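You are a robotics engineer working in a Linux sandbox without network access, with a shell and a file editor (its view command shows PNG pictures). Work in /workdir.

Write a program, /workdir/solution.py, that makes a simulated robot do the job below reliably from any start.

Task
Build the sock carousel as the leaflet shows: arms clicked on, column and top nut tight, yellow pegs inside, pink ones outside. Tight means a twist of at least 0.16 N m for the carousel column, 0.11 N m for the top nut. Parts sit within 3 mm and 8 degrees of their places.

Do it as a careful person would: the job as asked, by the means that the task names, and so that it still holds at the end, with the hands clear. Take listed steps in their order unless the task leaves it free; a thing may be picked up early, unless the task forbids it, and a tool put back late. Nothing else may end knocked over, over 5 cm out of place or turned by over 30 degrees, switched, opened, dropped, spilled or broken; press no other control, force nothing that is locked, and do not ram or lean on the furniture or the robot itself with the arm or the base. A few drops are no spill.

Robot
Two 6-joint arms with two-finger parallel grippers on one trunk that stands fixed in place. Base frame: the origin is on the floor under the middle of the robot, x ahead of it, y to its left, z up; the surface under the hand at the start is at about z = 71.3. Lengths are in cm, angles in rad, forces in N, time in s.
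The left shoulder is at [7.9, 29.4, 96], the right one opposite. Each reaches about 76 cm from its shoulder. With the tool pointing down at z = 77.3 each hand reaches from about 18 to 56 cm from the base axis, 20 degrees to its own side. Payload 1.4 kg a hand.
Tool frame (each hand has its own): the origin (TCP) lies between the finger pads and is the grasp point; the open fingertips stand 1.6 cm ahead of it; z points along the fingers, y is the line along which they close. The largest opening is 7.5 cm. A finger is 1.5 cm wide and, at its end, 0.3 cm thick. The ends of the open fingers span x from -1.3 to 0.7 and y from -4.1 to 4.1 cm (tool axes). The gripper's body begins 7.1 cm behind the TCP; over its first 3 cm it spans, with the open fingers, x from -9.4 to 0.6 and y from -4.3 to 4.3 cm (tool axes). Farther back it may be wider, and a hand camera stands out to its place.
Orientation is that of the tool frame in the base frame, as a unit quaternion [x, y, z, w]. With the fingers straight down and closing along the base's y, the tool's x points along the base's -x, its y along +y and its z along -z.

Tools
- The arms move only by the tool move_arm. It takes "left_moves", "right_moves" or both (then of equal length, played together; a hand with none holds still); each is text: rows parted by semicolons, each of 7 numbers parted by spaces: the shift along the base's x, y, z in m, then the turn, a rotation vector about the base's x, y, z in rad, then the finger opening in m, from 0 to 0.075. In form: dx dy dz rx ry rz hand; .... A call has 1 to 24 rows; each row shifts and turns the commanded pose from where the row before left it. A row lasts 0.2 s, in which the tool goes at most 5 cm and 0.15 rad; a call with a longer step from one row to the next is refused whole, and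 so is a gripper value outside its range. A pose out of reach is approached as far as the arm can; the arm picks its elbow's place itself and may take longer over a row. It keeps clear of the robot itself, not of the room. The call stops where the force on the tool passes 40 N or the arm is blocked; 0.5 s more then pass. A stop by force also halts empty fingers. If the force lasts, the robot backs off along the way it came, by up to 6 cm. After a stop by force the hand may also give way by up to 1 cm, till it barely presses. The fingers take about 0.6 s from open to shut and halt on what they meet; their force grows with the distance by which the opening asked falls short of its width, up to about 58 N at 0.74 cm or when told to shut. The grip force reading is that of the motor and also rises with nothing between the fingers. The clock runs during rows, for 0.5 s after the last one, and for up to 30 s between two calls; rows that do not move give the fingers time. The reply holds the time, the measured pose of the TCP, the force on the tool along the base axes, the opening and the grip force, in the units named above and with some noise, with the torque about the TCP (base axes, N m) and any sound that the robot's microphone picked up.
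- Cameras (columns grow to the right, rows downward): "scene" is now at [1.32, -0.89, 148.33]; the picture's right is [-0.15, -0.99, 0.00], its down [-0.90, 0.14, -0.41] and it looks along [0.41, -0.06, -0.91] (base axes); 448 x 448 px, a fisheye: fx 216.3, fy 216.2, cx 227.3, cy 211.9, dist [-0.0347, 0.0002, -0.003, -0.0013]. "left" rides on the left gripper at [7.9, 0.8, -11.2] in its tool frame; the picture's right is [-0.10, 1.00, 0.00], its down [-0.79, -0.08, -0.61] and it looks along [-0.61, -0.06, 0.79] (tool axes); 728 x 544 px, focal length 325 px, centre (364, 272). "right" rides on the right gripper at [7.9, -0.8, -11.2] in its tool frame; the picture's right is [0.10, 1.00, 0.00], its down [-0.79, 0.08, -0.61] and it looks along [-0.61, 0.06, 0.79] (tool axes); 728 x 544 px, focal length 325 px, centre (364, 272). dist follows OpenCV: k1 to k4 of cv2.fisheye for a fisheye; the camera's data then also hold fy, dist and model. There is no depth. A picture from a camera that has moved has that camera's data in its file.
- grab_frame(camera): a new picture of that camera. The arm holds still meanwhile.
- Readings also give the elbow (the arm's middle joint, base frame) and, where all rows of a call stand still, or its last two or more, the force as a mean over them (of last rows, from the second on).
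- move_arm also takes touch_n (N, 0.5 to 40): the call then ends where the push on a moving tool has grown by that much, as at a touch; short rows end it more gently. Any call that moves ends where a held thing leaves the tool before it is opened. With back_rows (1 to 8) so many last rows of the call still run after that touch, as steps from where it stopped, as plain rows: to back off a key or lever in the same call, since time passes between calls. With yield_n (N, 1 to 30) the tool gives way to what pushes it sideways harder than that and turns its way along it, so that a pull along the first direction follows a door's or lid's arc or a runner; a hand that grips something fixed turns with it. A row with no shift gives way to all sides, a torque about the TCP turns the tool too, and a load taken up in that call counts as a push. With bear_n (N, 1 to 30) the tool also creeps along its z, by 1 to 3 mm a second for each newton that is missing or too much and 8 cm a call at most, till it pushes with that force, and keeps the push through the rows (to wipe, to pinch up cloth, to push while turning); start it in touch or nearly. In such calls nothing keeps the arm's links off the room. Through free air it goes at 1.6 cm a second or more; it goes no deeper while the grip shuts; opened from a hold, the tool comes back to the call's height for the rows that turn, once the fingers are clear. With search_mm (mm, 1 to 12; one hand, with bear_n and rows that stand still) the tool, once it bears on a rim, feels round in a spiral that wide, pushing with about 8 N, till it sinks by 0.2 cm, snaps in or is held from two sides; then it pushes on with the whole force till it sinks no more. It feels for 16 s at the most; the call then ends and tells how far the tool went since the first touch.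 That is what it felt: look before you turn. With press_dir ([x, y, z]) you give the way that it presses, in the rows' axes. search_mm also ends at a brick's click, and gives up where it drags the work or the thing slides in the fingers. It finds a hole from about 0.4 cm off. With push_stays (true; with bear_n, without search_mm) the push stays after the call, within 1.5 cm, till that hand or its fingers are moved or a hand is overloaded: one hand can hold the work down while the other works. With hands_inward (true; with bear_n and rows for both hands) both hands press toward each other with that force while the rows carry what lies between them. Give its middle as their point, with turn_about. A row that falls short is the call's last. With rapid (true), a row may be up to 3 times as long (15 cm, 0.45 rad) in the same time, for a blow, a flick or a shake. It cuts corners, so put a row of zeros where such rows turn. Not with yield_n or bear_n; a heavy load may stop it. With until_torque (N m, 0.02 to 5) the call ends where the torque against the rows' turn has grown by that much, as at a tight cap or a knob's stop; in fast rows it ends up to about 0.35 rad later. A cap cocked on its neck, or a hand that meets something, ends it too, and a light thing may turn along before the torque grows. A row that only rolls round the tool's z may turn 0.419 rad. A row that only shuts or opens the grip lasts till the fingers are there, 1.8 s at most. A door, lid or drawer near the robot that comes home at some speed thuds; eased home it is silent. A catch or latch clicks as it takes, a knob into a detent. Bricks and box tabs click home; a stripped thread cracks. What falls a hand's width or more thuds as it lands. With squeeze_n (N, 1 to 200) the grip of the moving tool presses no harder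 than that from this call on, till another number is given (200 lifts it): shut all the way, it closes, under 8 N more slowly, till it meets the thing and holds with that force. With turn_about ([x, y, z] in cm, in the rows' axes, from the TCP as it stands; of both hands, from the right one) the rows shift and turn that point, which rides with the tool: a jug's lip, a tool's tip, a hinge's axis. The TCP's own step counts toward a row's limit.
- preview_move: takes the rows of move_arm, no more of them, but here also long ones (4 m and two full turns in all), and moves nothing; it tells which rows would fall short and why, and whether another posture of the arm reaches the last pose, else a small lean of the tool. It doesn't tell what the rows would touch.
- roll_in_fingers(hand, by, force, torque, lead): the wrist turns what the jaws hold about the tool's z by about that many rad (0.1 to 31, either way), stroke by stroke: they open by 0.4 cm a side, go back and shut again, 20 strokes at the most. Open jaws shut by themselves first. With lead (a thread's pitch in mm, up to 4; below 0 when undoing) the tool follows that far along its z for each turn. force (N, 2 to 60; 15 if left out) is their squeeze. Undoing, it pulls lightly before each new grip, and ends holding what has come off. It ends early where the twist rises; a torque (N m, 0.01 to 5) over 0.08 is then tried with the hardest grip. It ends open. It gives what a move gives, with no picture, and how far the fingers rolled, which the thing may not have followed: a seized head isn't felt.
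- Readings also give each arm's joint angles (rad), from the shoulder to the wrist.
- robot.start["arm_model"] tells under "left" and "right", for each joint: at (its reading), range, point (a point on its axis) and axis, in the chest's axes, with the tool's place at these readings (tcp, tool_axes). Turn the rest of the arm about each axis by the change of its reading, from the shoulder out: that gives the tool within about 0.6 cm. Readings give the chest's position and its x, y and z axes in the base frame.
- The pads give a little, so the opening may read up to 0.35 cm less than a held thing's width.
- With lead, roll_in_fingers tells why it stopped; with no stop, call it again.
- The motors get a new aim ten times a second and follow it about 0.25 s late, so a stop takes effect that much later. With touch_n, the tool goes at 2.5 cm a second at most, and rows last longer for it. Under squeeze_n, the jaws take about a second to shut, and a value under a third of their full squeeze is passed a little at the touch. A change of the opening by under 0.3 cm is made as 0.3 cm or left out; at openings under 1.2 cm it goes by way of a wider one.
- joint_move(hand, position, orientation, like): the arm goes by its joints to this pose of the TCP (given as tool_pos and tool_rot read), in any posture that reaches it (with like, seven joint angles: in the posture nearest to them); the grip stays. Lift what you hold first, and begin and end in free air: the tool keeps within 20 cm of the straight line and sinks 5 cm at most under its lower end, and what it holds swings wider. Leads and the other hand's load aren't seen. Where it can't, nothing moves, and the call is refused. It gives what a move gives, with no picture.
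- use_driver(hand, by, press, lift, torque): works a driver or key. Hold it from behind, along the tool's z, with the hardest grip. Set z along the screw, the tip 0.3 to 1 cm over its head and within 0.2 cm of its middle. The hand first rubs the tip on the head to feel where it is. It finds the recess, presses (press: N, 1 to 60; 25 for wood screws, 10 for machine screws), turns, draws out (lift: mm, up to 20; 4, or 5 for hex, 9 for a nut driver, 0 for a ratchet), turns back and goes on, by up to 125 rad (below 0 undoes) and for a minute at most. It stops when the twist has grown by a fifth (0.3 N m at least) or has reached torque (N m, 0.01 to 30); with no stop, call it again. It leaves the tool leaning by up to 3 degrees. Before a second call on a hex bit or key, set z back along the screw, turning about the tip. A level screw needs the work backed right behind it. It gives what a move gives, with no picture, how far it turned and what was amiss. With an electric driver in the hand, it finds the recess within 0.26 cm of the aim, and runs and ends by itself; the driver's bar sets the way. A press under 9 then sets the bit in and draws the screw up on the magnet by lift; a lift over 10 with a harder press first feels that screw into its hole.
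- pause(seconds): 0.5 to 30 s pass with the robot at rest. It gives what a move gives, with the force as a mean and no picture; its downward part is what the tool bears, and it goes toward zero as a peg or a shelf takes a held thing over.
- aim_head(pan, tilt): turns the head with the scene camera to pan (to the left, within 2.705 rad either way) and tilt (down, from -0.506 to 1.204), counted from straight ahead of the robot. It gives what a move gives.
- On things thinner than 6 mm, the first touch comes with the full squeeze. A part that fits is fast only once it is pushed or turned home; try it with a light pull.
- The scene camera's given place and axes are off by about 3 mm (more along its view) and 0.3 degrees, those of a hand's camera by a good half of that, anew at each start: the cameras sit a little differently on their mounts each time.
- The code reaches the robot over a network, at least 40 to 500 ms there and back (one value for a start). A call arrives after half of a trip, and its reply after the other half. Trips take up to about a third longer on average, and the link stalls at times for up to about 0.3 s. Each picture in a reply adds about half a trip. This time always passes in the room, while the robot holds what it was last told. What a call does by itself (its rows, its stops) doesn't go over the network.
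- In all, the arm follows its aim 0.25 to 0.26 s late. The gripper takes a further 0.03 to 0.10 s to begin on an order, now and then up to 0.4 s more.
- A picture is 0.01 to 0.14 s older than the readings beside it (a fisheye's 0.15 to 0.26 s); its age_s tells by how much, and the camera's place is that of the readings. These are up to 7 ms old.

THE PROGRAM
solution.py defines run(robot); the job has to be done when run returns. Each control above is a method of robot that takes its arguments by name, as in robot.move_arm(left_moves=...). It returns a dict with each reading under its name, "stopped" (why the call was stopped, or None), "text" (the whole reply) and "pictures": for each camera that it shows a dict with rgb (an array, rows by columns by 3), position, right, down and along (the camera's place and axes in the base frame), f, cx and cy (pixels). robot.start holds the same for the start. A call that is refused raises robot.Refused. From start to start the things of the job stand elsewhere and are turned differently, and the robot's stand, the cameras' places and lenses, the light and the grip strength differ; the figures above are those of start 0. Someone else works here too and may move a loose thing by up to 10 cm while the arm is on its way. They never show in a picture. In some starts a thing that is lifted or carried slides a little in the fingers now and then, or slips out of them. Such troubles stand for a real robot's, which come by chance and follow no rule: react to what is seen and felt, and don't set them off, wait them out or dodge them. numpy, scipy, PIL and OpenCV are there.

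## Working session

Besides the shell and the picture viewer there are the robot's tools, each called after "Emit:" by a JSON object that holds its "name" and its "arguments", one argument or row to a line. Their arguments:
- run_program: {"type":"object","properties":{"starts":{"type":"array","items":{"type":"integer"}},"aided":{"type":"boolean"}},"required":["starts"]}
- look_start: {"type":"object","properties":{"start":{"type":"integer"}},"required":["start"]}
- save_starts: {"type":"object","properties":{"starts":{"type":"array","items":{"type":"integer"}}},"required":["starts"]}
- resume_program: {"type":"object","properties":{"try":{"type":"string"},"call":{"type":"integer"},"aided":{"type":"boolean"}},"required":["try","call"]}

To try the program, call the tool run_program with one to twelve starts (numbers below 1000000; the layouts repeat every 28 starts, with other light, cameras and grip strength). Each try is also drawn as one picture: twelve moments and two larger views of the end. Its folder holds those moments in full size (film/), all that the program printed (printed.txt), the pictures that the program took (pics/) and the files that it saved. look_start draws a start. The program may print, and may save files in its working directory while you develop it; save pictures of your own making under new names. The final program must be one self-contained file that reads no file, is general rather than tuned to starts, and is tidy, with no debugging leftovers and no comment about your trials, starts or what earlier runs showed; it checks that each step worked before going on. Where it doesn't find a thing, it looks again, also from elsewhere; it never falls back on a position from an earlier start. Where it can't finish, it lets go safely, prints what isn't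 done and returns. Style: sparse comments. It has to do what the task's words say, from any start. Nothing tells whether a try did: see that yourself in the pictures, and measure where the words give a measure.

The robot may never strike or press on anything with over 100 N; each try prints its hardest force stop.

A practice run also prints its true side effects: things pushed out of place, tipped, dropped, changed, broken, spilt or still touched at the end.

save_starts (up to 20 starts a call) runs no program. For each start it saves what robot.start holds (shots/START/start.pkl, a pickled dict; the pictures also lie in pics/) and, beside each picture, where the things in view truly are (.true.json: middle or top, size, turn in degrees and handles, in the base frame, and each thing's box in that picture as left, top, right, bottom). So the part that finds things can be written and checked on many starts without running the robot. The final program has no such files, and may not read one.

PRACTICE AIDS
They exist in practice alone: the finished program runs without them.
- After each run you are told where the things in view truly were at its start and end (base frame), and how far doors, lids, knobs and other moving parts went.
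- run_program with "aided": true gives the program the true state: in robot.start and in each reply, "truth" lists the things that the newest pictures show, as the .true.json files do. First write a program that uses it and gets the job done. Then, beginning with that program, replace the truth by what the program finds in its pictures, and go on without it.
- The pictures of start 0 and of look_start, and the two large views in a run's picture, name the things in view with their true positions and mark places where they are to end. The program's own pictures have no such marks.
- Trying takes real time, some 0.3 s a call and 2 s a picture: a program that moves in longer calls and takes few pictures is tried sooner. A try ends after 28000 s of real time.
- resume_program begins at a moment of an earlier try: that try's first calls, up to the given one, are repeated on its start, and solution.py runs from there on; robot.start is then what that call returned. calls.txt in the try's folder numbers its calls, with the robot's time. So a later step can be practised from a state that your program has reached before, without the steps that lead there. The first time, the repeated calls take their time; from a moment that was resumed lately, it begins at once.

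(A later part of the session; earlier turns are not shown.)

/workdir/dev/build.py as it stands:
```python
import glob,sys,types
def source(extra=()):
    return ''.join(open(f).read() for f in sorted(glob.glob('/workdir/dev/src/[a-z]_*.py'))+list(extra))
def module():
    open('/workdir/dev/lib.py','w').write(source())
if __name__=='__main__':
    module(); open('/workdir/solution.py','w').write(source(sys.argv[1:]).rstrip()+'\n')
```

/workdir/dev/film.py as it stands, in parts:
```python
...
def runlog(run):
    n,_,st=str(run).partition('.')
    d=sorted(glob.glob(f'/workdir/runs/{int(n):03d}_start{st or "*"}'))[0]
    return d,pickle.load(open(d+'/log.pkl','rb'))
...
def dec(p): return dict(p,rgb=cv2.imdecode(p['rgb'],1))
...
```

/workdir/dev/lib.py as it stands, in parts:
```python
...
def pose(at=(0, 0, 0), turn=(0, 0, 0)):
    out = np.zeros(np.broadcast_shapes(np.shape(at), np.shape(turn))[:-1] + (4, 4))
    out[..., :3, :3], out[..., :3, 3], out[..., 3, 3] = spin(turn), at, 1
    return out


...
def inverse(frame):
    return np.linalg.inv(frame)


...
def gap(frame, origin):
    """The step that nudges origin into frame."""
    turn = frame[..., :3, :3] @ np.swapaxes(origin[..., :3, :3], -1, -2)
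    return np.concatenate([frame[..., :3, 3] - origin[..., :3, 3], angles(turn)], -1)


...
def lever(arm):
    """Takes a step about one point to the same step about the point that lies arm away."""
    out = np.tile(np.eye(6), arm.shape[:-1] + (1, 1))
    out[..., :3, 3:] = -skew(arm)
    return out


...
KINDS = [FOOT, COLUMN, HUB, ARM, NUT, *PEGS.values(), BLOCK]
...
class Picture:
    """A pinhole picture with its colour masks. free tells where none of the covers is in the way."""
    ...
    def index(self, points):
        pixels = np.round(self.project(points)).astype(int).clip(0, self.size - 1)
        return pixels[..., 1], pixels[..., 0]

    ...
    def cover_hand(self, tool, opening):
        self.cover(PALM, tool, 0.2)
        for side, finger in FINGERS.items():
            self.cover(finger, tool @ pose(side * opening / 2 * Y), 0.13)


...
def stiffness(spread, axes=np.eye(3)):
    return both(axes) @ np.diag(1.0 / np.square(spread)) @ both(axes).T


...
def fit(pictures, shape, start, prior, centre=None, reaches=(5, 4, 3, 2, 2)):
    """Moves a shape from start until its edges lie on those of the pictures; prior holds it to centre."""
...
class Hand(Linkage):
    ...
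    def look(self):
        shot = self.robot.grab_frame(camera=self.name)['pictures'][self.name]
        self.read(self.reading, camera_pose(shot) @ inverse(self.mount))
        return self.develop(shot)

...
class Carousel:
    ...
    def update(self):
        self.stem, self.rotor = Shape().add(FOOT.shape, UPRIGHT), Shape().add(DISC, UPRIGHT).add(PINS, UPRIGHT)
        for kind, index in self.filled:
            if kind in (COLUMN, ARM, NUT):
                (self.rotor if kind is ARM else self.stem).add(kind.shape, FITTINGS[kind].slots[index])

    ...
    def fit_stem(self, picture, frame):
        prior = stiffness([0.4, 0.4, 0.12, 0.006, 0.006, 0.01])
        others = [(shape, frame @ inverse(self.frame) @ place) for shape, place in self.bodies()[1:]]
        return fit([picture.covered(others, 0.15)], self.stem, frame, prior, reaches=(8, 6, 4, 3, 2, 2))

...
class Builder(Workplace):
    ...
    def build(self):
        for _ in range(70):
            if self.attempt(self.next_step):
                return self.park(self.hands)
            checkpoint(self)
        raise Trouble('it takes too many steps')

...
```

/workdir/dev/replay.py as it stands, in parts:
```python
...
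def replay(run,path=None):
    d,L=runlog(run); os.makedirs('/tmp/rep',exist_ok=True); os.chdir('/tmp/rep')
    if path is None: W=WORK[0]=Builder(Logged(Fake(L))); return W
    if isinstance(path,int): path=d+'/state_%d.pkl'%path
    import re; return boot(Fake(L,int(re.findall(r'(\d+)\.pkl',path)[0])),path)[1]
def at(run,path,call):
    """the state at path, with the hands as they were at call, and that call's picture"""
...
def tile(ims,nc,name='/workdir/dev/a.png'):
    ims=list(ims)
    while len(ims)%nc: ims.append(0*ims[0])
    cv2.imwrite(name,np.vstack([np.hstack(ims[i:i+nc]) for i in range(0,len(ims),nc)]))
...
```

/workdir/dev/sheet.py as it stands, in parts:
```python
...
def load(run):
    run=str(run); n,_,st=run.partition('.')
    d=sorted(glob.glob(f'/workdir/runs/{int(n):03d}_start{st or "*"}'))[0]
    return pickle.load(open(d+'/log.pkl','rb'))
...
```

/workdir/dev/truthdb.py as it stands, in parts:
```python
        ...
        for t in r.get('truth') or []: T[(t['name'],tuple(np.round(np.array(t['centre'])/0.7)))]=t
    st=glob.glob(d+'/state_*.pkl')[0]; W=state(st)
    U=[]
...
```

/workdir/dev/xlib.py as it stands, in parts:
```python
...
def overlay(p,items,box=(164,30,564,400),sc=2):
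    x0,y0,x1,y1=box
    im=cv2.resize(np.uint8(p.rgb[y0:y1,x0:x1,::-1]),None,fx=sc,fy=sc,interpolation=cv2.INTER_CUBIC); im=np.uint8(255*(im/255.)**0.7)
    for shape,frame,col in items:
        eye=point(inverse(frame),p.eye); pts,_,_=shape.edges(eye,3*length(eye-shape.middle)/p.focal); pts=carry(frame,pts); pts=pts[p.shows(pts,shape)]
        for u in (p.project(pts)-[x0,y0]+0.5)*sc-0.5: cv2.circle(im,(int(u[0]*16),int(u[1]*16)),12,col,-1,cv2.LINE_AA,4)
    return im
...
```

View /workdir/dev/a.png

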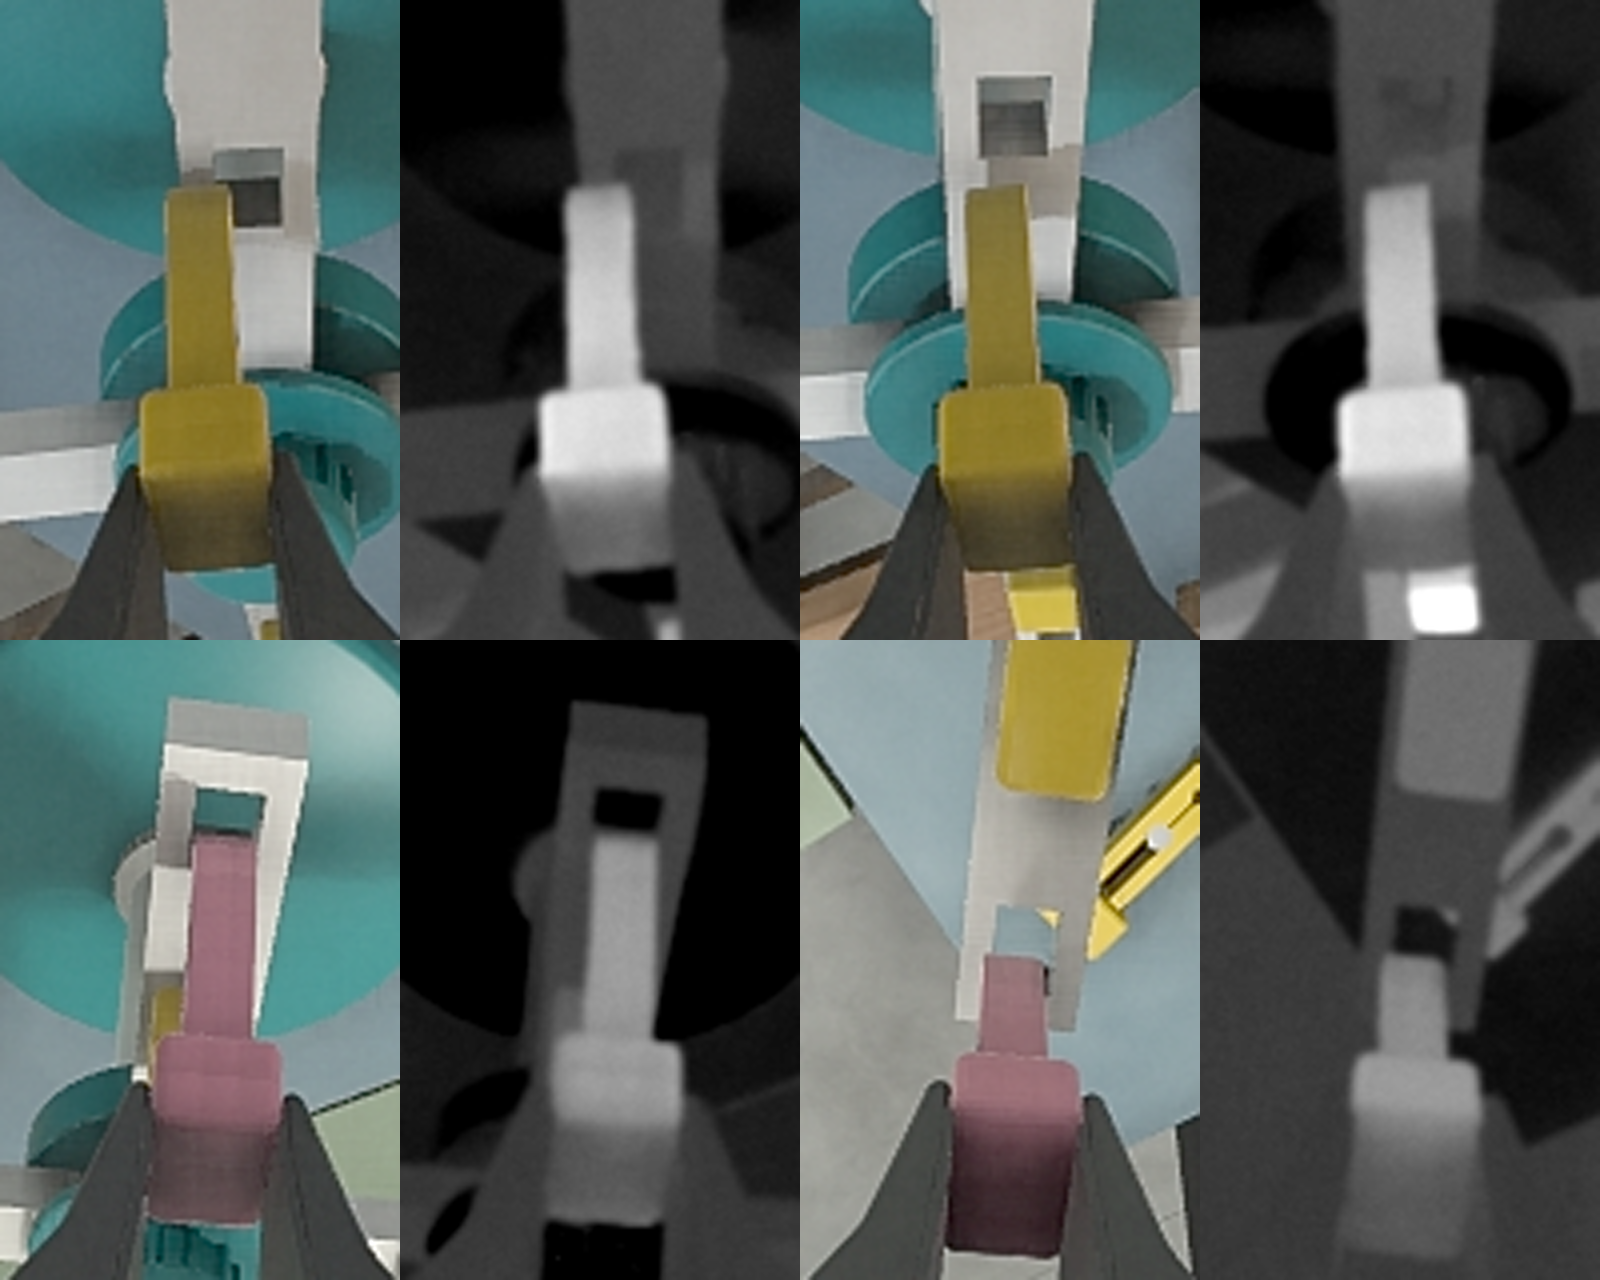

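```bash
cd /workdir; cp -r dev/src /workdir/dev/src047; cat > /tmp/t5.py <<'E'
import sys; sys.path.insert(0,'/workdir/dev')
import replay as R
from replay import *
R.QUIET=True
s=int(sys.argv[1]); first={1:602,2:545,3:502,5:602}[s]
W=replay('47.%d'%s,first); out=[]
old=R.Builder.aim_load
def hook(self,hand,index,turn=0.0):
    C=self.carousel
    rec=dict(n=self.robot.n+1,hand=hand.name,kind=KINDS.index(hand.load.kind),seat=hand.load.seat.copy(),load=id(hand.load),index=index,turn=turn,frame=C.frame.copy(),spun=C.spun.copy(),filled=[(KINDS.index(k),i) for k,i in C.filled],lean=hand.load.move.grip.leans[0],w=hand.load.width)
    keep.append(hand.load); look=hand.look
    def l():
        p=look(); rec.update(here=hand.here,camera=p.camera,focal=p.focal,centre=p.centre,width=hand.width,truth=self.robot.truth); return p
    hand.look=l
    try: return old(self,hand,index,turn)
    finally:
        del hand.look
        if 'here' in rec: out.append(rec)
keep=[]
R.Builder.aim_load=hook
R.debug=lambda *a:None
R.checkpoint=lambda W:None
try: W.build()
except Exception as e: print('end',repr(e),W.robot.n)
pickle.dump(out,open('/workdir/dev/looks47_%d.pkl'%s,'wb')); print(len(out))
E
(python3 /tmp/t5.py 1; python3 /tmp/t5.py 2) 2>&1 | grep -v Trying & (python3 /tmp/t5.py 3; python3 /tmp/t5.py 5) 2>&1 | grep -v Trying; wait
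```

```text
end End('call 552: grab_frame, logged move_arm') 551
7
end Trouble('too many setbacks') 1299
118
end End('call 826: move_arm, logged grab_frame') 825
23
end Trouble('too many setbacks') 1376
149
```

```bash
cd /workdir; ls runs/047_start3/*.pkl | tr '\n' ' '; sed -i 's/^s=int(sys.argv\[1\]); first=.*/s=int(sys.argv[1]); first=int(sys.argv[2])/; s/looks47_%d.pkl.%s/looks47_%d_%d.pkl'"'"'%(s,first)/' /tmp/t5.py; (python3 /tmp/t5.py 3 699; python3 /tmp/t5.py 3 894) 2>&1 | grep -v Trying & (python3 /tmp/t5.py 3 739; python3 /tmp/t5.py 3 670) 2>&1 | grep -v Trying; wait; ls dev/looks*
```

```text
runs/047_start3/log.pkl runs/047_start3/state_133.pkl runs/047_start3/state_250.pkl runs/047_start3/state_276.pkl runs/047_start3/state_300.pkl runs/047_start3/state_326.pkl runs/047_start3/state_370.pkl runs/047_start3/state_398.pkl runs/047_start3/state_423.pkl runs/047_start3/state_47.pkl runs/047_start3/state_502.pkl runs/047_start3/state_527.pkl runs/047_start3/state_65.pkl runs/047_start3/state_671.pkl runs/047_start3/state_699.pkl runs/047_start3/state_739.pkl runs/047_start3/state_817.pkl runs/047_start3/state_82.pkl runs/047_start3/state_894.pkl runs/047_start3/state_98.pkl end Trouble('too many setbacks') 949
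18
Traceback (most recent call last):
  File "/tmp/t5.py", line 6, in <module>
    W=replay('47.%d'%s,first); out=[]
  File "/workdir/dev/replay.py", line 27, in replay
    import re; return boot(Fake(L,int(re.findall(r'(\d+)\.pkl',path)[0])),path)[1]
                      ~~~~^^^^^^^^^^^^^^^^^^^^^^^^^^^^^^^^^^^^^^^^^^^^^^^^^^^^^
  File "<string>", line 2383, in boot
  File "<string>", line 2367, in load_state
FileNotFoundError: [Errno 2] No such file or directory: '/workdir/runs/047_start3/state_670.pkl'
end Trouble('too many setbacks') 949
22
end Trouble('too many setbacks') 949
4
dev/looks47_1.pkl
dev/looks47_2.pkl
dev/looks47_3.pkl
dev/looks47_3_699.pkl
dev/looks47_3_739.pkl
dev/looks47_3_894.pkl
dev/looks47_5.pkl
```

```bash
cd /workdir; cat > dev/pegdb.py <<'E'
import sys; sys.path.insert(0,'/workdir/dev')
from replay import *
def records(names=('1','2','3','3_699','5')):
    for nm in names:
        recs=pickle.load(open('/workdir/dev/looks47_%s.pkl'%nm,'rb')); d,L=runlog('47.'+nm[0]); E={e['n']:e for e in L['log']}
        for r in recs:
            shot=dec(E[r['n']]['r']['pictures'][r['hand']]); grey=shot['rgb'][470:530,280:460].reshape(-1,3).mean(0)
            p=Picture(shot['rgb'],r['camera'],r['focal'],r['centre'],grey); p.cover_hand(r['here'],r['width'])
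            r['start']=nm; r['kind']=KINDS[r['kind']]; yield r,p
E
cat > /tmp/t6.py <<'E'
from pegdb import *
from itertools import groupby
T={'yellow':[0.5,0.5,-1],'pink':[1,-1,0]}
def tint(p,col,mix):
    q=copy.copy(p); c=p.rgb@np.float32(T[col]); q.rgb=np.float32(np.dstack([1.5*c]*3)*(1-mix)+mix*p.rgb) ; return q
def run(p,r,start,centre,reaches):
    pads=r['here']@pose(0.7*Z); arm=lever(pads[:3,3]-start[:3,3])
    prior=arm.T@stiffness([0.2,0.06,0.15,0.02,0.06,0.02],pads[:3,:3])@arm
    return fit([p],r['kind'].shape,start,prior,centre,reaches)
for key,grp in groupby(records(),key=lambda x:(x[0]['start'],x[0]['load'])):
    res={k:[] for k in ('rgb','chroma','both')}; seats={}; mets={k:[] for k in res}
    for k,(r,p) in enumerate(grp):
        if k==0: anchor=r['seat']; r0=r
        if k>25: continue
        for v in res:
            s=r['here']@seats.get(v,anchor); c=r['here']@anchor
            if v=='rgb': f=run(p,r,s,c,(7,5,4,3,2,2))
            else:
                f=run(tint(p,r['kind'].colour,0),r,s,c,(7,5,4,3,2,2))
                if v=='both': f=run(p,r,f.frame,c,(1.5,1.5))
            seats[v]=inverse(r['here'])@f.frame; res[v].append(gap(f.frame,c)[:3]@c[:3,:3]); mets[v].append(f.met)
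    print(key[0],r0['n'],r0['kind'].colour,k+1,'%.0f'%(r0['lean']*57.3),r0['w'],*['| %s %s %s %.2f'%(v,np.mean(res[v],0),np.std(res[v],0),np.mean(mets[v])) for v in res])
E
cd dev; python3 /tmp/t6.py 2>&1 || PYTHONPATH=/workdir/dev python3 /tmp/t6.py
```

```text
Traceback (most recent call last):
  File "/tmp/t6.py", line 1, in <module>
    from pegdb import *
ModuleNotFoundError: No module named 'pegdb'Traceback (most recent call last):
  File "/tmp/t6.py", line 1, in <module>
    from pegdb import *
  File "/workdir/dev/pegdb.py", line 2, in <module>
    from replay import *
  File "/workdir/dev/replay.py", line 4, in <module>
    exec(build.source(['/workdir/dev/devrun.py','/workdir/dev/xlib.py','/tmp/x.py']))
    ~~~~^^^^^^^^^^^^^^^^^^^^^^^^^^^^^^^^^^^^^^^^^^^^^^^^^^^^^^^^^^^^^^^^^^^^^^^^^^^^^
  File "<string>", line 9, in <module>
ModuleNotFoundError: No module named 'cv2'
```

```bash
cd /workdir; cat > dev/py <<'E'
#!/bin/bash
PYTHONPATH=$PYTHONPATH:/workdir/dev OMP_NUM_THREADS=1 OPENBLAS_NUM_THREADS=1 python3 "$@"
E
chmod +x dev/py; dev/py /tmp/t6.py
```

```text
1 613 yellow 8 20 1.38 | rgb [-0.19 -0.02  0.04] [0.18 0.01 0.03] 0.90 | chroma [ 0.07 -0.   -0.02] [0.02 0.01 0.02] 0.93 | both [ 0.03 -0.   -0.  ] [0.01 0.   0.01] 0.90
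1 667 yellow 4 30 1.38 | rgb [ 0.15 -0.01 -0.02] [0.04 0.01 0.02] 0.89 | chroma [ 0.19 -0.02 -0.04] [0.04 0.01 0.01] 0.96 | both [ 0.14 -0.01 -0.01] [0.02 0.   0.01] 0.89
1 758 yellow 7 30 1.38 | rgb [-0.08  0.02 -0.04] [0.13 0.03 0.02] 0.88 | chroma [-0.    0.03 -0.04] [0.02 0.03 0.01] 0.89 | both [-0.01  0.02 -0.04] [0.02 0.04 0.02] 0.88
1 806 yellow 4 -30 1.38 | rgb [-0.24  0.    0.06] [0.01 0.   0.  ] 0.92 | chroma [-0.11  0.    0.02] [0. 0. 0.] 0.92 | both [-0.07 -0.    0.01] [0.02 0.   0.  ] 0.53
2 556 yellow 4 20 1.38 | rgb [ 0.01 -0.15  0.1 ] [0.14 0.02 0.03] 0.90 | chroma [ 0.21 -0.16  0.08] [0.   0.02 0.01] 0.91 | both [ 0.19 -0.16  0.08] [0.02 0.01 0.  ] 0.90
2 599 yellow 52 20 1.38 | rgb [-0.24 -0.14 -0.02] [0.15 0.03 0.03] 0.90 | chroma [-0.14 -0.14 -0.04] [0.02 0.04 0.02] 0.94 | both [-0.15 -0.14 -0.05] [0.02 0.03 0.02] 0.87
2 866 yellow 4 20 1.38 | rgb [-0.08 -0.1   0.02] [0.11 0.02 0.01] 0.91 | chroma [ 0.02 -0.12 -0.04] [0.01 0.02 0.  ] 0.94 | both [-0.02 -0.11  0.01] [0.03 0.01 0.02] 0.85
2 910 yellow 44 40 1.38 | rgb [-0.07  0.02 -0.24] [0.09 0.03 0.04] 0.83 | chroma [-0.05  0.01 -0.23] [0.04 0.03 0.03] 0.83 | both [-0.1   0.01 -0.21] [0.06 0.03 0.04] 0.77
2 1118 yellow 43 40 1.38 | rgb [ 0.12 -0.03 -0.04] [0.04 0.01 0.02] 0.86 | chroma [ 0.12 -0.04 -0.02] [0.02 0.01 0.01] 0.90 | both [ 0.11 -0.03 -0.03] [0.04 0.01 0.02] 0.84
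2 1353 yellow 2 40 1.98 | rgb [ 0.06 -0.17  0.03] [0.01 0.04 0.  ] 0.84 | chroma [ 0.05 -0.07 -0.  ] [0.01 0.06 0.  ] 0.89 | both [ 0.02 -0.06  0.01] [0.01 0.05 0.01] 0.79
3 511 yellow 3 10 1.38 | rgb [-0.16  0.05  0.06] [0.05 0.01 0.01] 0.92 | chroma [-0.05  0.06  0.01] [0.   0.01 0.02] 0.96 | both [-0.06  0.05  0.04] [0.01 0.01 0.  ] 0.89
3 537 yellow 4 30 1.38 | rgb [-0.    0.05  0.06] [0.02 0.01 0.01] 0.88 | chroma [0.01 0.06 0.05] [0.02 0.   0.  ] 0.91 | both [0.   0.05 0.06] [0.01 0.01 0.  ] 0.91
3_699 708 pink 4 20 1.38 | rgb [0.04 0.03 0.02] [0.03 0.02 0.03] 0.88 | chroma [ 0.03  0.03 -0.01] [0.06 0.02 0.02] 0.86 | both [-0.    0.03  0.03] [0.08 0.02 0.02] 0.86
3_699 749 pink 1 20 1.38 | rgb [-0.15  0.    0.09] [0. 0. 0.] 0.87 | chroma [ 0.03 -0.01  0.06] [0. 0. 0.] 0.92 | both [0.08 0.02 0.04] [0. 0. 0.] 0.81
3_699 770 pink 1 30 1.38 | rgb [ 0.16  0.04 -0.06] [0. 0. 0.] 0.89 | chroma [ 0.1   0.05 -0.03] [0. 0. 0.] 0.93 | both [ 0.09  0.04 -0.  ] [0. 0. 0.] 0.78
3_699 794 pink 4 0 1.38 | rgb [ 0.03  0.03 -0.01] [0.01 0.   0.01] 0.84 | chroma [-0.    0.02 -0.01] [0.06 0.01 0.  ] 0.89 | both [ 0.03  0.03 -0.  ] [0.01 0.01 0.  ] 0.85
3_699 828 pink 4 10 1.38 | rgb [-0.21  0.05 -0.  ] [0.19 0.01 0.04] 0.85 | chroma [-0.02  0.07 -0.03] [0.02 0.01 0.01] 0.90 | both [-0.04  0.06 -0.01] [0.03 0.01 0.01] 0.90
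3_699 865 pink 4 10 1.38 | rgb [-0.06  0.04 -0.  ] [0.05 0.   0.01] 0.87 | chroma [0.02 0.04 0.  ] [0.01 0.   0.01] 0.89 | both [ 0.03  0.04 -0.01] [0.01 0.   0.  ] 0.87
3_699 904 pink 4 -15 1.38 | rgb [-0.05  0.08  0.05] [0.   0.01 0.01] 0.88 | chroma [-0.04  0.1   0.03] [0.   0.   0.02] 0.73 | both [-0.05  0.08  0.05] [0.   0.01 0.01] 0.86
5 612 yellow 3 10 1.38 | rgb [-0.01  0.05  0.06] [0.07 0.01 0.01] 0.95 | chroma [0.1  0.06 0.  ] [0.01 0.01 0.  ] 0.91 | both [0.08 0.06 0.05] [0.01 0.   0.  ] 0.95
5 646 yellow 3 10 1.38 | rgb [-0.15 -0.01  0.05] [0.06 0.01 0.01] 0.91 | chroma [-0.07 -0.    0.01] [0.03 0.01 0.01] 0.97 | both [-0.11 -0.01  0.03] [0.04 0.01 0.01] 0.93
5 682 yellow 4 10 1.38 | rgb [-0.16 -0.04  0.08] [0.09 0.01 0.01] 0.92 | chroma [ 0.01 -0.02  0.03] [0.01 0.02 0.  ] 0.97 | both [-0.02 -0.04  0.05] [0.02 0.01 0.01] 0.91
5 729 yellow 55 10 1.38 | rgb [-0.28 -0.    0.03] [0.16 0.01 0.03] 0.89 | chroma [ 0.03  0.03 -0.04] [0.02 0.   0.02] 0.97 | both [ 0.    0.02 -0.02] [0.03 0.01 0.01] 0.95
5 1021 yellow 53 10 1.38 | rgb [-0.11 -0.    0.02] [0.13 0.02 0.02] 0.93 | chroma [ 0.01  0.02 -0.02] [0.01 0.02 0.01] 0.95 | both [-0.05  0.    0.01] [0.01 0.02 0.01] 0.95
```

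```bash
cd /workdir; cat > /tmp/t7.py <<'E'
from replay import *
import replay as R
import re
ims=[]
for s,call in ((1,697),(2,95),(2,143),(2,459),(3,632),(3,749),(3,770),(3,842),(3,933)):
    run='47.%d'%s; d,L=runlog(run)
    sts=sorted(int(re.findall(r'(\d+)\.pkl',f)[0]) for f in glob.glob(d+'/state_*.pkl')); st=max(x for x in sts if x<call)
    W,h,p=at(run,st,call); C=W.carousel
    if (s,call) in ((1,697),(3,632)): pass
    f=C.fit_stem(p,C.frame); print(s,call,st,'%.2f'%f.met,'%.0f'%f.count,gap(f.frame,C.frame)[:3],C.frame[:2,3],[t['centre'] for t in W.robot.truth if 'foot' in t['name']],len(C.filled))
    im=overlay(p,[(C.stem,C.frame,(0,0,255)),(C.stem,f.frame,(0,255,255))],(114,0,614,440),1.3); cv2.putText(im,'%d.%d'%(s,call),(5,25),0,0.8,(255,255,0),2); ims.append(im)
tile(ims,3)
E
dev/py /tmp/t7.py
```

```text
1 697 656 0.00 0 [0. 0. 0.] [38.12  6.15] [[37.8, 6.1, 75.8]] 8
2 95 62 0.49 22 [-0.5  -0.25 -0.02] [28.87 16.42] [[28.6, 16.6, 75.8]] 0
2 143 62 0.40 24 [ 0.08 -0.05 -0.  ] [28.87 16.42] [[28.6, 16.6, 75.8]] 0
2 459 436 0.43 21 [-0.22 -0.02 -0.02] [29.13 16.29] [[28.5, 16.6, 75.8]] 6
3 632 527 0.00 0 [0. 0. 0.] [37.46 -7.01] [[37.8, -7.3, 75.8]] 8
3 749 739 0.00 0 [0. 0. 0.] [37.52 -7.1 ] [[37.8, -7.3, 75.8]] 12
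3 770 739 0.00 0 [0. 0. 0.] [37.52 -7.1 ] [[37.8, -7.3, 75.8]] 12
3 842 817 0.00 0 [0. 0. 0.] [37.46 -7.36] [[37.8, -7.3, 75.8]] 13
3 933 894 0.00 0 [0. 0. 0.] [37.35 -7.24] [[37.8, -7.3, 75.8]] 14
```

View /workdir/dev/a.png

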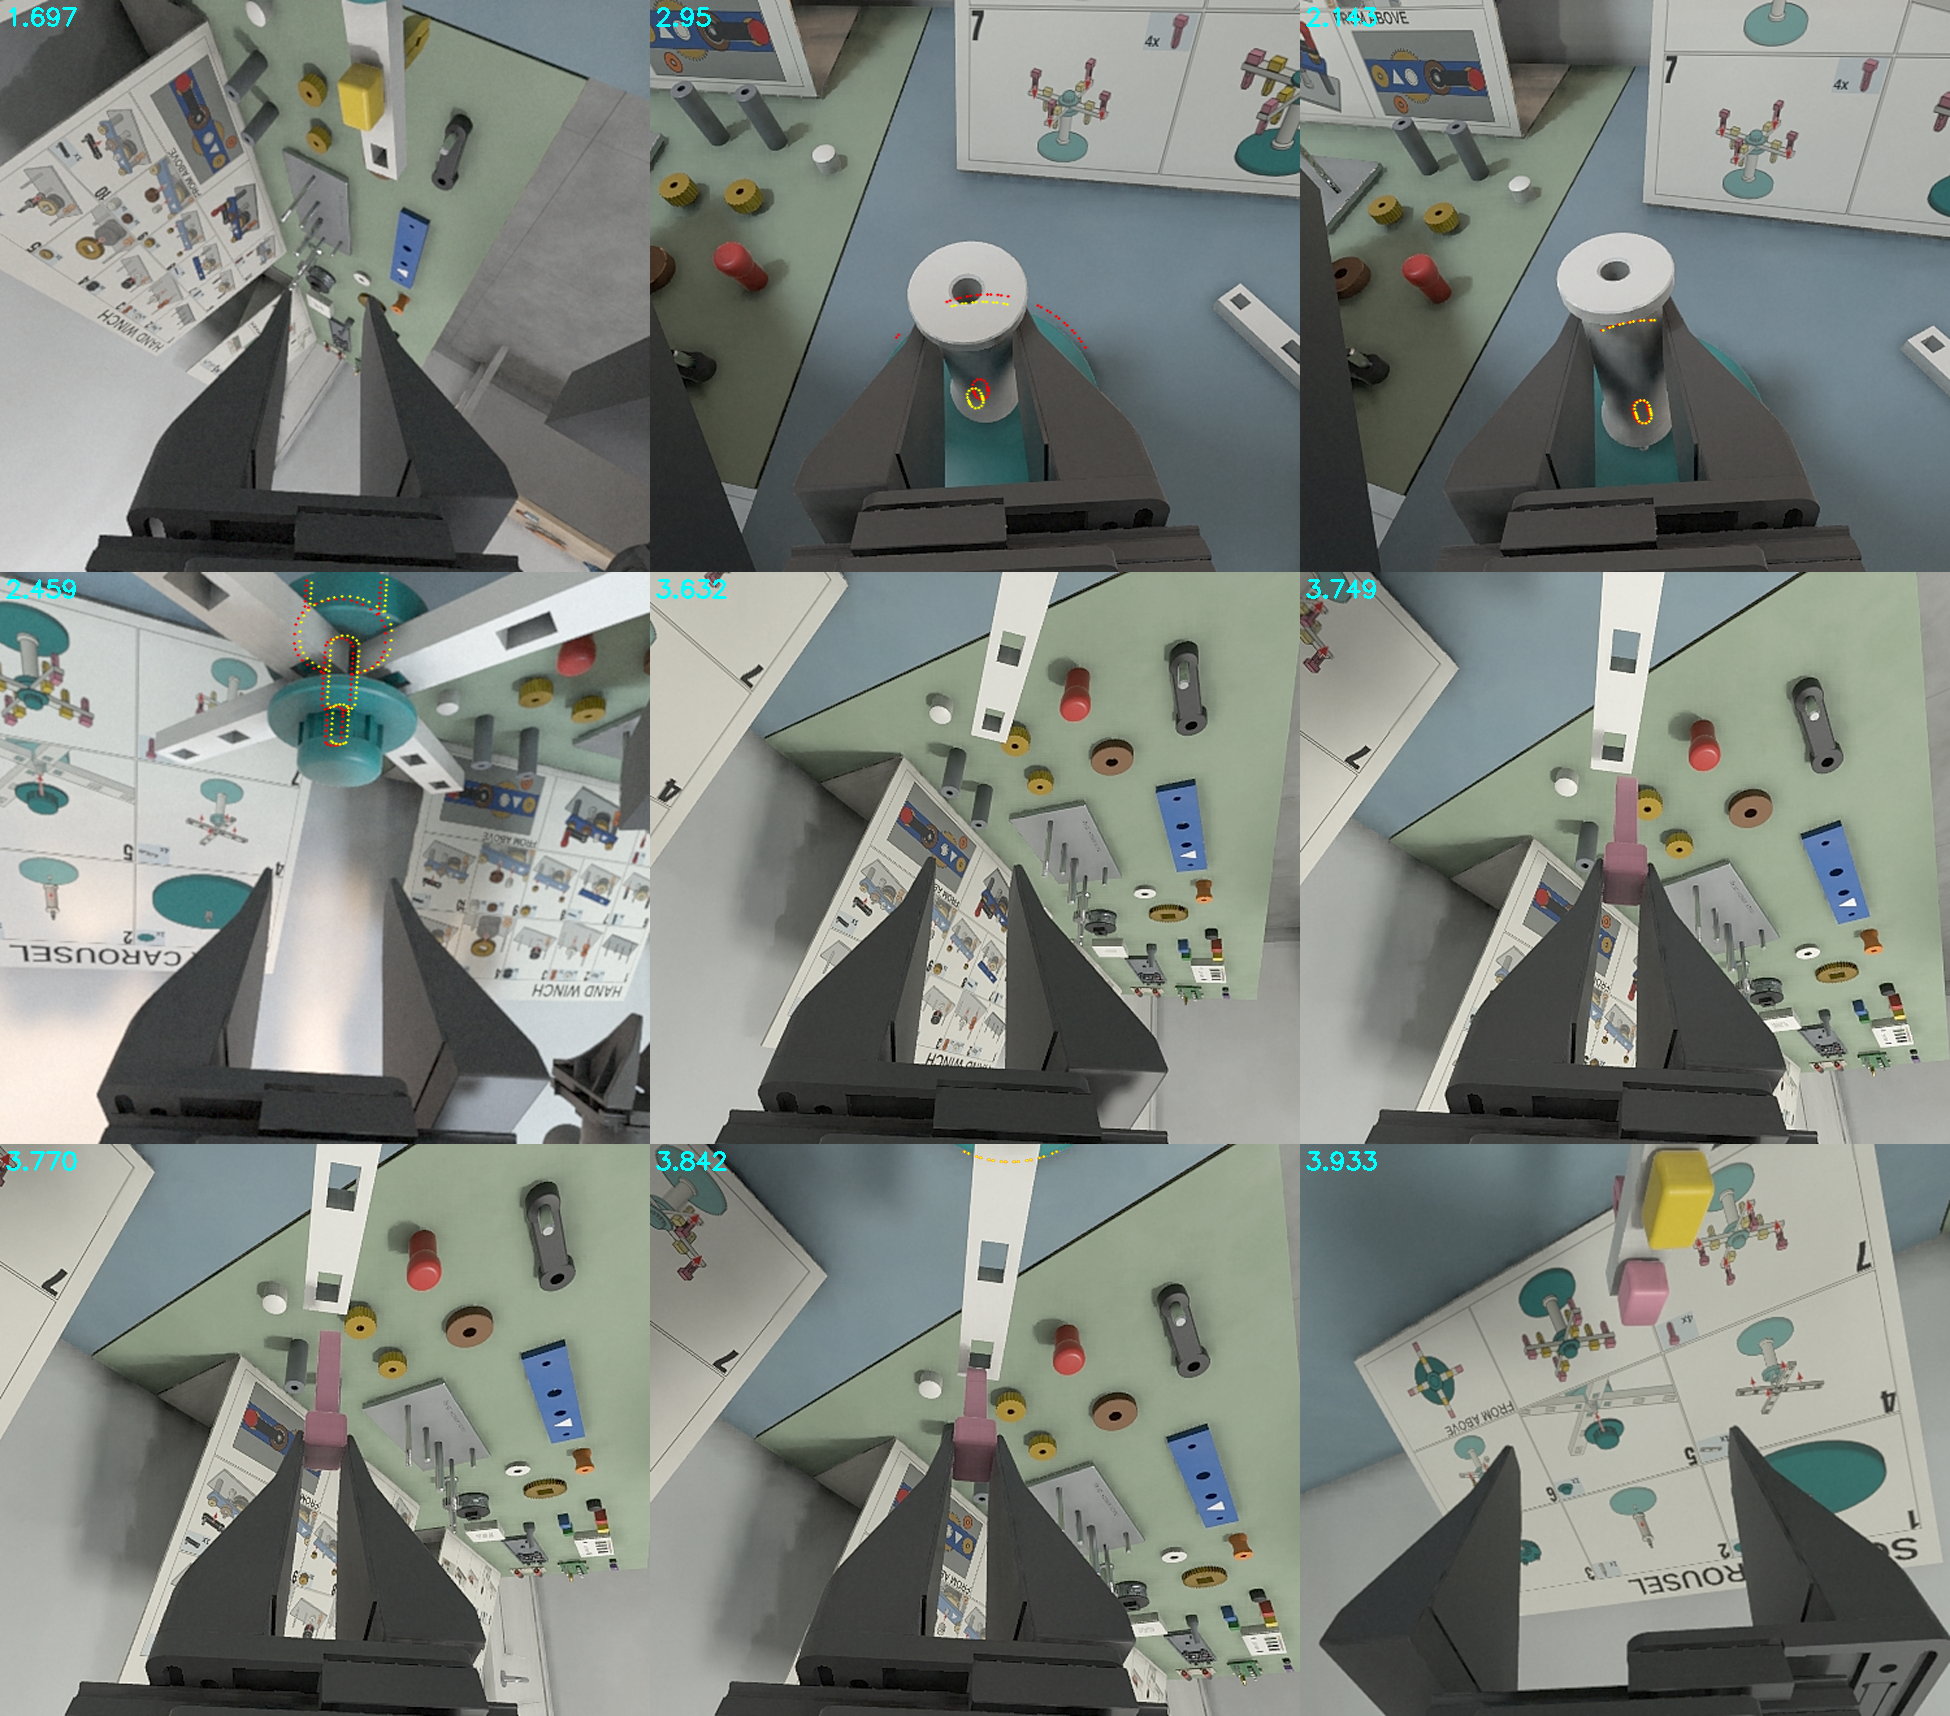

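```bash
cd /workdir; for s in 2 5 1; do echo start $s; awk -F'[][]' '$2>=40 && $2<=170' runs/047_start$s/printed.txt | grep -E "move|confirm|TROUBLE|pick" | cut -c1-170 | head -24; done; cat dev/src/d_arm.py | sed -n '/^class Part/,$p'
```

```text
start 2
[44] move arm 3.17 left [0.17] [0.02] [1.8] None [44.48  5.18 74.5 ]
[49] confirm arm 0.99 126.00 0.97 [0.07 0.14 0.12 0.   0.   0.  ] [ 0.01 -0.01 -0.02]
[51] confirm arm 0.99 152.00 0.98 [-0.04 -0.06 -0.02  0.    0.   -0.  ] [ 0.01 -0.01 -0.02]
[52] pick miss [ 0.2  -0.07 -0.06 -0.   -0.    0.  ]
[62] move column 2.73 left [1.19] [0.7] [2.64] 0 [43.52 19.64 75.62]
[64] confirm column 0.85 158.09 0.55 [ 0.01  0.06 -0.03  0.    0.   -0.02] [ 0.    0.   -0.03]
[64] TROUBLE the column is not where it was
[64] move column 1.50 left [-0.87] [0.38] [2.64] 0 [41.37 22.37 75.67]
[66] confirm column 0.64 148.85 0.75 [ 0.06  0.11 -0.08 -0.   -0.   -0.  ] [ 0.08 -0.11 -0.07]
[68] confirm column 0.61 159.52 0.78 [-0.39 -0.17  0.02  0.    0.   -0.01] [-0.02  0.03  0.02]
[70] pick miss [ 0.23  0.06  0.09  0.   -0.01  0.  ]
[95] TROUBLE the carousel is not where it was
[107] move column 1.79 left [-0.87] [0.38] [2.64] 0 [41.33 22.38 75.67]
[110] confirm column 0.63 116.51 0.75 [ 0.37 -0.21 -0.07  0.01  0.01  0.01] [-0.02  0.02  0.01]
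[114] confirm column 0.29 162.01 0.17 [ 0.1  -0.29  0.01  0.    0.   -0.02] [-0.02  0.02  0.01]
[114] TROUBLE the column is not where it was
[115] move column 1.68 left [-1.05] [0.55] [2.64] 0 [41.64 22.14 75.7 ]
[117] confirm column 0.27 161.43 0.00 [-0.35  0.1   0.06  0.    0.   -0.03] [-0.04  0.06  0.06]
[117] TROUBLE the column is not where it was
[117] move column 1.57 left [-1.05] [0.55] [2.64] 0 [42.73 20.67 75.64]
[119] confirm column 0.58 161.01 0.55 [ 0.13 -0.09 -0.16 -0.   -0.    0.  ] [ 0.11 -0.2  -0.16]
[123] confirm column 0.56 171.47 0.80 [-0.07  0.08  0.13  0.   -0.   -0.  ] [-0.1   0.19  0.13]
[125] pick miss [ 0.02 -0.01  0.08 -0.    0.   -0.  ]
[143] TROUBLE the carousel is not where it was
start 5
[45] move arm 2.88 right [0.17] [0.02] [1.8] None [ 29.27 -30.06  74.51]
[47] confirm arm 0.99 126.00 0.99 [-0.01 -0.01  0.11  0.    0.   -0.  ] [ 0.    0.   -0.01]
[49] confirm arm 0.98 154.00 1.00 [ 0.02 -0.01  0.01  0.   -0.   -0.  ] [-0.01 -0.    0.01]
[51] pick miss [ 0.07 -0.02  0.07 -0.   -0.   -0.  ]
[62] move pink peg 2.81 right [0.] [0.] [1.38] None [ 24.61 -17.21  76.65]
[64] confirm pink peg 0.90 41.00 0.97 [ 0.06  0.02 -0.03  0.    0.   -0.02] [ 0.    0.   -0.01]
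[66] confirm pink peg 0.94 50.00 0.98 [ 0.03  0.01 -0.02  0.   -0.    0.02] [ 0.    0.01 -0.02]
[68] pick miss [-0.01  0.13  0.07  0.   -0.    0.  ]
[79] move arm 2.96 right [0.17] [0.02] [1.8] None [ 48.18 -36.22  74.5 ]
[81] confirm arm 0.99 116.00 1.00 [-0.03  0.09  0.08  0.    0.    0.  ] [ 0.01 -0.01 -0.02]
[84] confirm arm 0.99 142.00 0.92 [-0.03 -0.1  -0.03  0.   -0.   -0.  ] [ 0.01 -0.02 -0.03]
[85] pick miss [ 0.13  0.01  0.   -0.   -0.   -0.  ]
[95] move column 1.46 right [-1.05] [0.55] [2.64] 0 [ 49.87 -20.48  75.64]
[97] confirm column 0.59 158.91 0.47 [-0.11 -0.04  0.   -0.    0.   -0.01] [-0. -0.  0.]
[97] TROUBLE the column is not where it was
[104] move column 2.53 right [1.31] [0.86] [2.64] 0 [ 50.24 -18.15  75.64]
[109] confirm column 0.59 158.28 0.14 [ 0.13 -0.23 -0.03 -0.    0.   -0.02] [ 0.01  0.   -0.03]
[109] TROUBLE the column is not where it was
[109] move column 2.78 right [-1.05] [0.55] [2.64] 0 [ 49.72 -20.71  75.64]
[111] confirm column 0.59 154.21 0.46 [-0.2   0.23 -0.03  0.   -0.    0.  ] [ 0.01  0.04 -0.03]
[111] TROUBLE the column is not where it was
[112] move column 3.49 right [-1.31] [0.86] [2.64] 0 [ 49.72 -20.71  75.64]
[114] confirm column 0.59 167.98 0.03 [-0.1   0.14  0.03  0.   -0.    0.  ] [-0.01 -0.03  0.04]
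[114] TROUBLE the column is not where it was
start 1
[43] move column 5.60 right [-1.57] [1.23] [2.64] None [26.57 -3.3  75.62]
[45] confirm column 0.21 170.59 0.00 [ 0.03 -0.07  0.05 -0.    0.   -0.02] [-0.02 -0.01  0.05]
[45] TROUBLE the column is not where it was
[45] move column 5.61 right [-1.57] [1.23] [2.64] None [26.1  -0.38 75.65]
[47] confirm column 0.85 169.86 0.85 [ 0.06  0.01  0.05  0.   -0.   -0.  ] [-0. -0.  0.]
[49] confirm column 0.86 185.81 0.80 [-0.07  0.04 -0.02 -0.   -0.    0.  ] [ 0.01  0.01 -0.02]
[50] pick miss [ 0.06  0.05 -0.09  0.   -0.    0.  ]
[62] move column 1.12 right [-0.7] [0.24] [2.64] 0 [24.79  9.12 75.74]
[64] confirm column 0.83 138.53 0.40 [-0.02 -0.11 -0.13 -0.   -0.    0.  ] [-0.01  0.46 -0.13]
[64] TROUBLE the column is not where it was
[65] move column 1.37 right [-0.87] [0.38] [2.64] 0 [24.79  9.12 75.74]
[67] confirm column 0.85 155.14 0.57 [-0.13  0.03 -0.09 -0.   -0.    0.01] [-0.01  0.18 -0.09]
[70] confirm column 0.82 165.85 0.82 [ 0.05 -0.05  0.01  0.   -0.   -0.  ] [ 0.   -0.03  0.01]
[72] pick miss [ 0.14  0.14  0.04  0.    0.   -0.  ]
[75] TROUBLE the right arm was stopped: stopped in row 1 (right hand): the held thing left the tool; the commanded pose is now the measured one
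[88] move column 2.29 right [-1.05] [0.55] [2.64] 0 [25.    9.95 75.63]
[90] confirm column 0.88 160.97 0.67 [-0.13  0.07  0.05 -0.   -0.    0.01] [-0.   -0.07  0.05]
[92] confirm column 0.89 174.51 0.85 [-0.07 -0.04 -0.04  0.   -0.    0.  ] [-0.    0.06 -0.04]
[93] pick miss [ 0.14  0.09  0.06  0.01 -0.    0.  ]
class Part:
    kind: Kind
    frame: np.ndarray
    merit: float = 0.0
    seen_at: int = 0
    looks: int = 0
    rest: np.ndarray = None

    @property
    def middle(self):
        return point(self.frame, self.kind.shape.middle)

    @property
    def upright(self):
        return self.frame[2, 2] > 0.97

    def overlaps(self, other):
        if (self.kind is BLOCK) != (other.kind is BLOCK):
            return False
        outlines = [cv2.convexHull(np.float32(carry(p.frame, p.kind.shape.corners)[:, :2])) for p in (self, other)]
        return cv2.intersectConvexConvex(*outlines)[0] > 0.3 * min(map(cv2.contourArea, outlines))


@dataclass
class View:
    """What one picture told: (part, its pose seen from the camera, the information on that) for each part."""
    arm: Linkage
    joints: np.ndarray
    gears: np.ndarray
    camera: np.ndarray
    notes: list = field(default_factory=list)


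def measurement(picture, sighting, part):
    axes, result = both(picture.camera[:3, :3]), sighting.fit
    spread = np.linalg.inv(result.information + stiffness([3, 3, 3, 0.6, 0.6, 0.6]))
    frame = part.kind.like(nudge(result.frame, spread @ result.pull), part.frame)
    floor = np.diag(np.square([0.02, 0.02, 0.004 * picture.depth(part.middle), 0.01, 0.01, 0.01]))
    return part, inverse(picture.camera) @ frame, np.linalg.inv(axes.T @ spread @ axes + floor)


class Map:
    """The loose things on the table. Seeing them from many postures also reveals the arms' errors."""

    def __init__(self, room, arms):
        self.room, self.arms, self.parts, self.views, self.clock = room, arms, [], [], 0

    def of(self, kind):
        return [part for part in self.parts if part.kind is kind]

    def sure(self, kind):
        return [part for part in self.of(kind) if part.looks and part.merit > 0.5]

    def put(self, kind, frame, merit, old=None):
        self.parts = [part for part in self.parts if part is not old] + [Part(kind, frame, merit, looks=1, rest=frame)]

    def prune(self, loose):
        """Drops doubles, and doubtful parts beyond the number of their kind that is loose."""
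        ranked, self.parts = sorted(self.parts, key=lambda part: -part.merit), []
        for part in ranked:
            spare = len(self.sure(part.kind)) >= loose(part.kind) and part.merit < 0.7
            if not spare and not any(part.overlaps(other) for other in self.parts):
                self.parts.append(part)

    def common_shift(self, sightings, slack):
        offers = [(part.middle - point(s.frame, s.kind.shape.middle), k)
                  for k, s in enumerate(sightings) for part in self.of(s.kind)]
        offers = [(shift * (X + Y), k) for shift, k in offers if length(shift) < max(5 * slack, 2)]

        def support(shift):
            near = [(k, length(other - shift)) for other, k in offers]
            return sum(max(np.exp(-d * d / 2) for j, d in near if j == k) for k in {k for k, _ in near})
        return max([np.zeros(3)] + [shift for shift, _ in offers], key=lambda s: support(s) - 0.1 * length(s))

    def absorb(self, picture, sightings, slack):
        self.clock += 1
        shift, news = self.common_shift(sightings, slack), []
        for sighting in sightings:
            frame, kind = shifted(sighting.frame, shift), sighting.kind
            middle = point(frame, kind.shape.middle)
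            depth = picture.depth(middle)
            merit = sighting.score * min(1, sighting.seen + 0.1) * min(1, 25 / depth) ** 0.5
            same = [part for part in self.of(kind)
                    if part.seen_at < self.clock and self.agrees(part, frame, slack + 0.02 * depth)]
            sighting.part = min(same, key=lambda other: length(other.middle - middle), default=None)
            if sighting.part:
                sighting.part.merit, sighting.part.seen_at = max(sighting.part.merit, merit), self.clock
            else:
                news.append((sighting, Part(kind, frame, merit, self.clock, rest=frame)))
        if slack <= 0.5:
            self.parts = [part for part in self.parts if part.seen_at == self.clock
                          or not self.is_gone(picture, replace(part, frame=shifted(part.frame, -shift)))]
        for sighting, part in news:
            rivals = [other for other in self.parts if self.clash(picture, part, other, slack)]
            sure = sighting.score > 0.75 and sighting.seen > 0.8 and part.merit > 0.6
            if all(other.seen_at < self.clock and (sure or part.merit > 0.9 * other.merit) for other in rivals):
                self.parts = [other for other in self.parts if other not in rivals] + [part]
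                sighting.part = part
        for sighting in sightings:
            if sighting.part:
                sighting.part.looks += picture.view.arm is not None
                if sighting.score > 0.65 and (picture.view.arm is not None or sighting.kind not in PEGS.values()):
                    picture.view.notes.append(measurement(picture, sighting, sighting.part))
        if picture.view.notes:
            self.views.append(picture.view)

    def clash(self, picture, new, old, slack):
        """Whether the two would stand in each other's place, or are drawn from the same patch of the picture."""
        if length(new.middle - old.middle) > new.kind.shape.radius + old.kind.shape.radius + 3:
            return False
        if new.overlaps(old):
            return True
        if new.kind.colour != old.kind.colour or old.seen_at == self.clock:
            return False
        a, b = (picture.draw(part.kind.shape, part.frame) for part in (new, old))
        return (a & b).sum() > 0.4 * min(a.sum(), b.sum()) or length(new.middle - old.middle) < 1.2 + 0.7 * slack

    @staticmethod
    def agrees(part, frame, slack):
        kind = part.kind
        step = gap(kind.like(frame, part.frame), part.frame)
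        return (length(step[3:]) < 0.15 + 0.5 / kind.shape.radius
                and length(step[:3]) < 0.2 + 1.2 * slack + (part.looks < 2))

    @staticmethod
    def is_gone(picture, part):
        shape = part.kind.shape
        if not 2 + shape.radius < picture.depth(part.middle) < 45:
            return False
        body = picture.draw(shape, part.frame)
        shown = body & picture.free
        return (shown.sum() > max(60, 0.4 * body.sum()) and picture.masks['table'][shown].mean() > 0.6
                and picture.masks[part.kind.colour][shown].mean() < 0.3)

    def adjust(self, rounds=3):
        """Least squares over the arms' errors and the parts' poses, with each camera's own jitter folded in."""
        parts = list({note[0]: None for view in self.views for note in view.notes})
        size = len(ERROR_SPREAD)
        slots = {arm: size * k + np.arange(size) for k, arm in enumerate(self.arms)}
        slots.update({part: size * len(self.arms) + 6 * k + np.arange(6) for k, part in enumerate(parts)})
        total = size * len(self.arms) + 6 * len(parts)
        for _ in range(rounds):
            normal, pull = np.zeros((total, total)), np.zeros(total)

            def add(index, rows, weight, miss):
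                normal[np.ix_(index, index)] += rows.T @ weight @ rows
                pull[index] -= rows.T @ weight @ miss
            for arm in self.arms:
                add(slots[arm], np.eye(size), np.diag(ERROR_SPREAD ** -2.0), arm.errors - USUAL_ERRORS)
            for part in parts:
                give = 1 if part.upright else 5
                add(slots[part], np.eye(6), stiffness([30, 30, 0.02 * give, 0.005 * give, 0.005 * give, 3]),
                    gap(part.frame, part.rest))
            for view, camera, slopes in self.cameras():
                count = len(view.notes)
                frames = np.array([note[0].frame for note in view.notes])
                miss = gap(inverse(camera) @ frames, np.array([note[1] for note in view.notes])).ravel()
                axes = both(camera[:3, :3]).T
                by_camera = -(axes @ lever(frames[:, :3, 3] - camera[:3, 3])).reshape(-1, 6)
                jitter = stiffness([0.06] * 3 + [0.0025] * 3 if view.arm else [0.4, 0.4, 0.7] + [0.006] * 3)
                trust = np.ones(count)
                for _ in range(3):
                    weight = np.zeros((count, 6, count, 6))
                    for k, note in enumerate(view.notes):
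                        weight[k, :, k] = trust[k] * note[2]
                    weight = weight.reshape(6 * count, -1)
                    gain = np.linalg.solve(jitter + by_camera.T @ weight @ by_camera, by_camera.T @ weight)
                    rest = (miss - by_camera @ gain @ miss).reshape(-1, 6)
                    trust = np.array([1 / (1 + r @ note[2] @ r / 15) for r, note in zip(rest, view.notes)])
                rows, index = np.kron(np.eye(count), axes), np.concatenate([slots[note[0]] for note in view.notes])
                if view.arm:
                    rows, index = np.c_[rows, by_camera @ slopes], np.r_[index, slots[view.arm]]
                add(index, rows, weight - weight @ by_camera @ gain, miss)
            step = np.linalg.solve(normal, pull)
            for arm in self.arms:
                arm.errors = arm.errors + step[slots[arm]]
            for part in parts:
                part.frame = nudge(part.frame, step[slots[part]])

    def cameras(self):
        for arm in [None] + self.arms:
            views = [view for view in self.views if view.arm is arm]
            if arm is None:
                yield from ((view, view.camera, None) for view in views)
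            elif views:
                trials = arm.errors + np.vstack([np.zeros(len(ERROR_SPREAD)), 1e-5 * np.eye(len(ERROR_SPREAD))])
                joints, gears = (np.array([[getattr(view, key)] for view in views]) for key in ('joints', 'gears'))
                cameras = arm.camera(joints, gears, trials)
                slopes = np.swapaxes(gap(cameras[:, 1:], cameras[:, :1]), 1, 2) / 1e-5
                yield from zip(views, cameras[:, 0], slopes)
```

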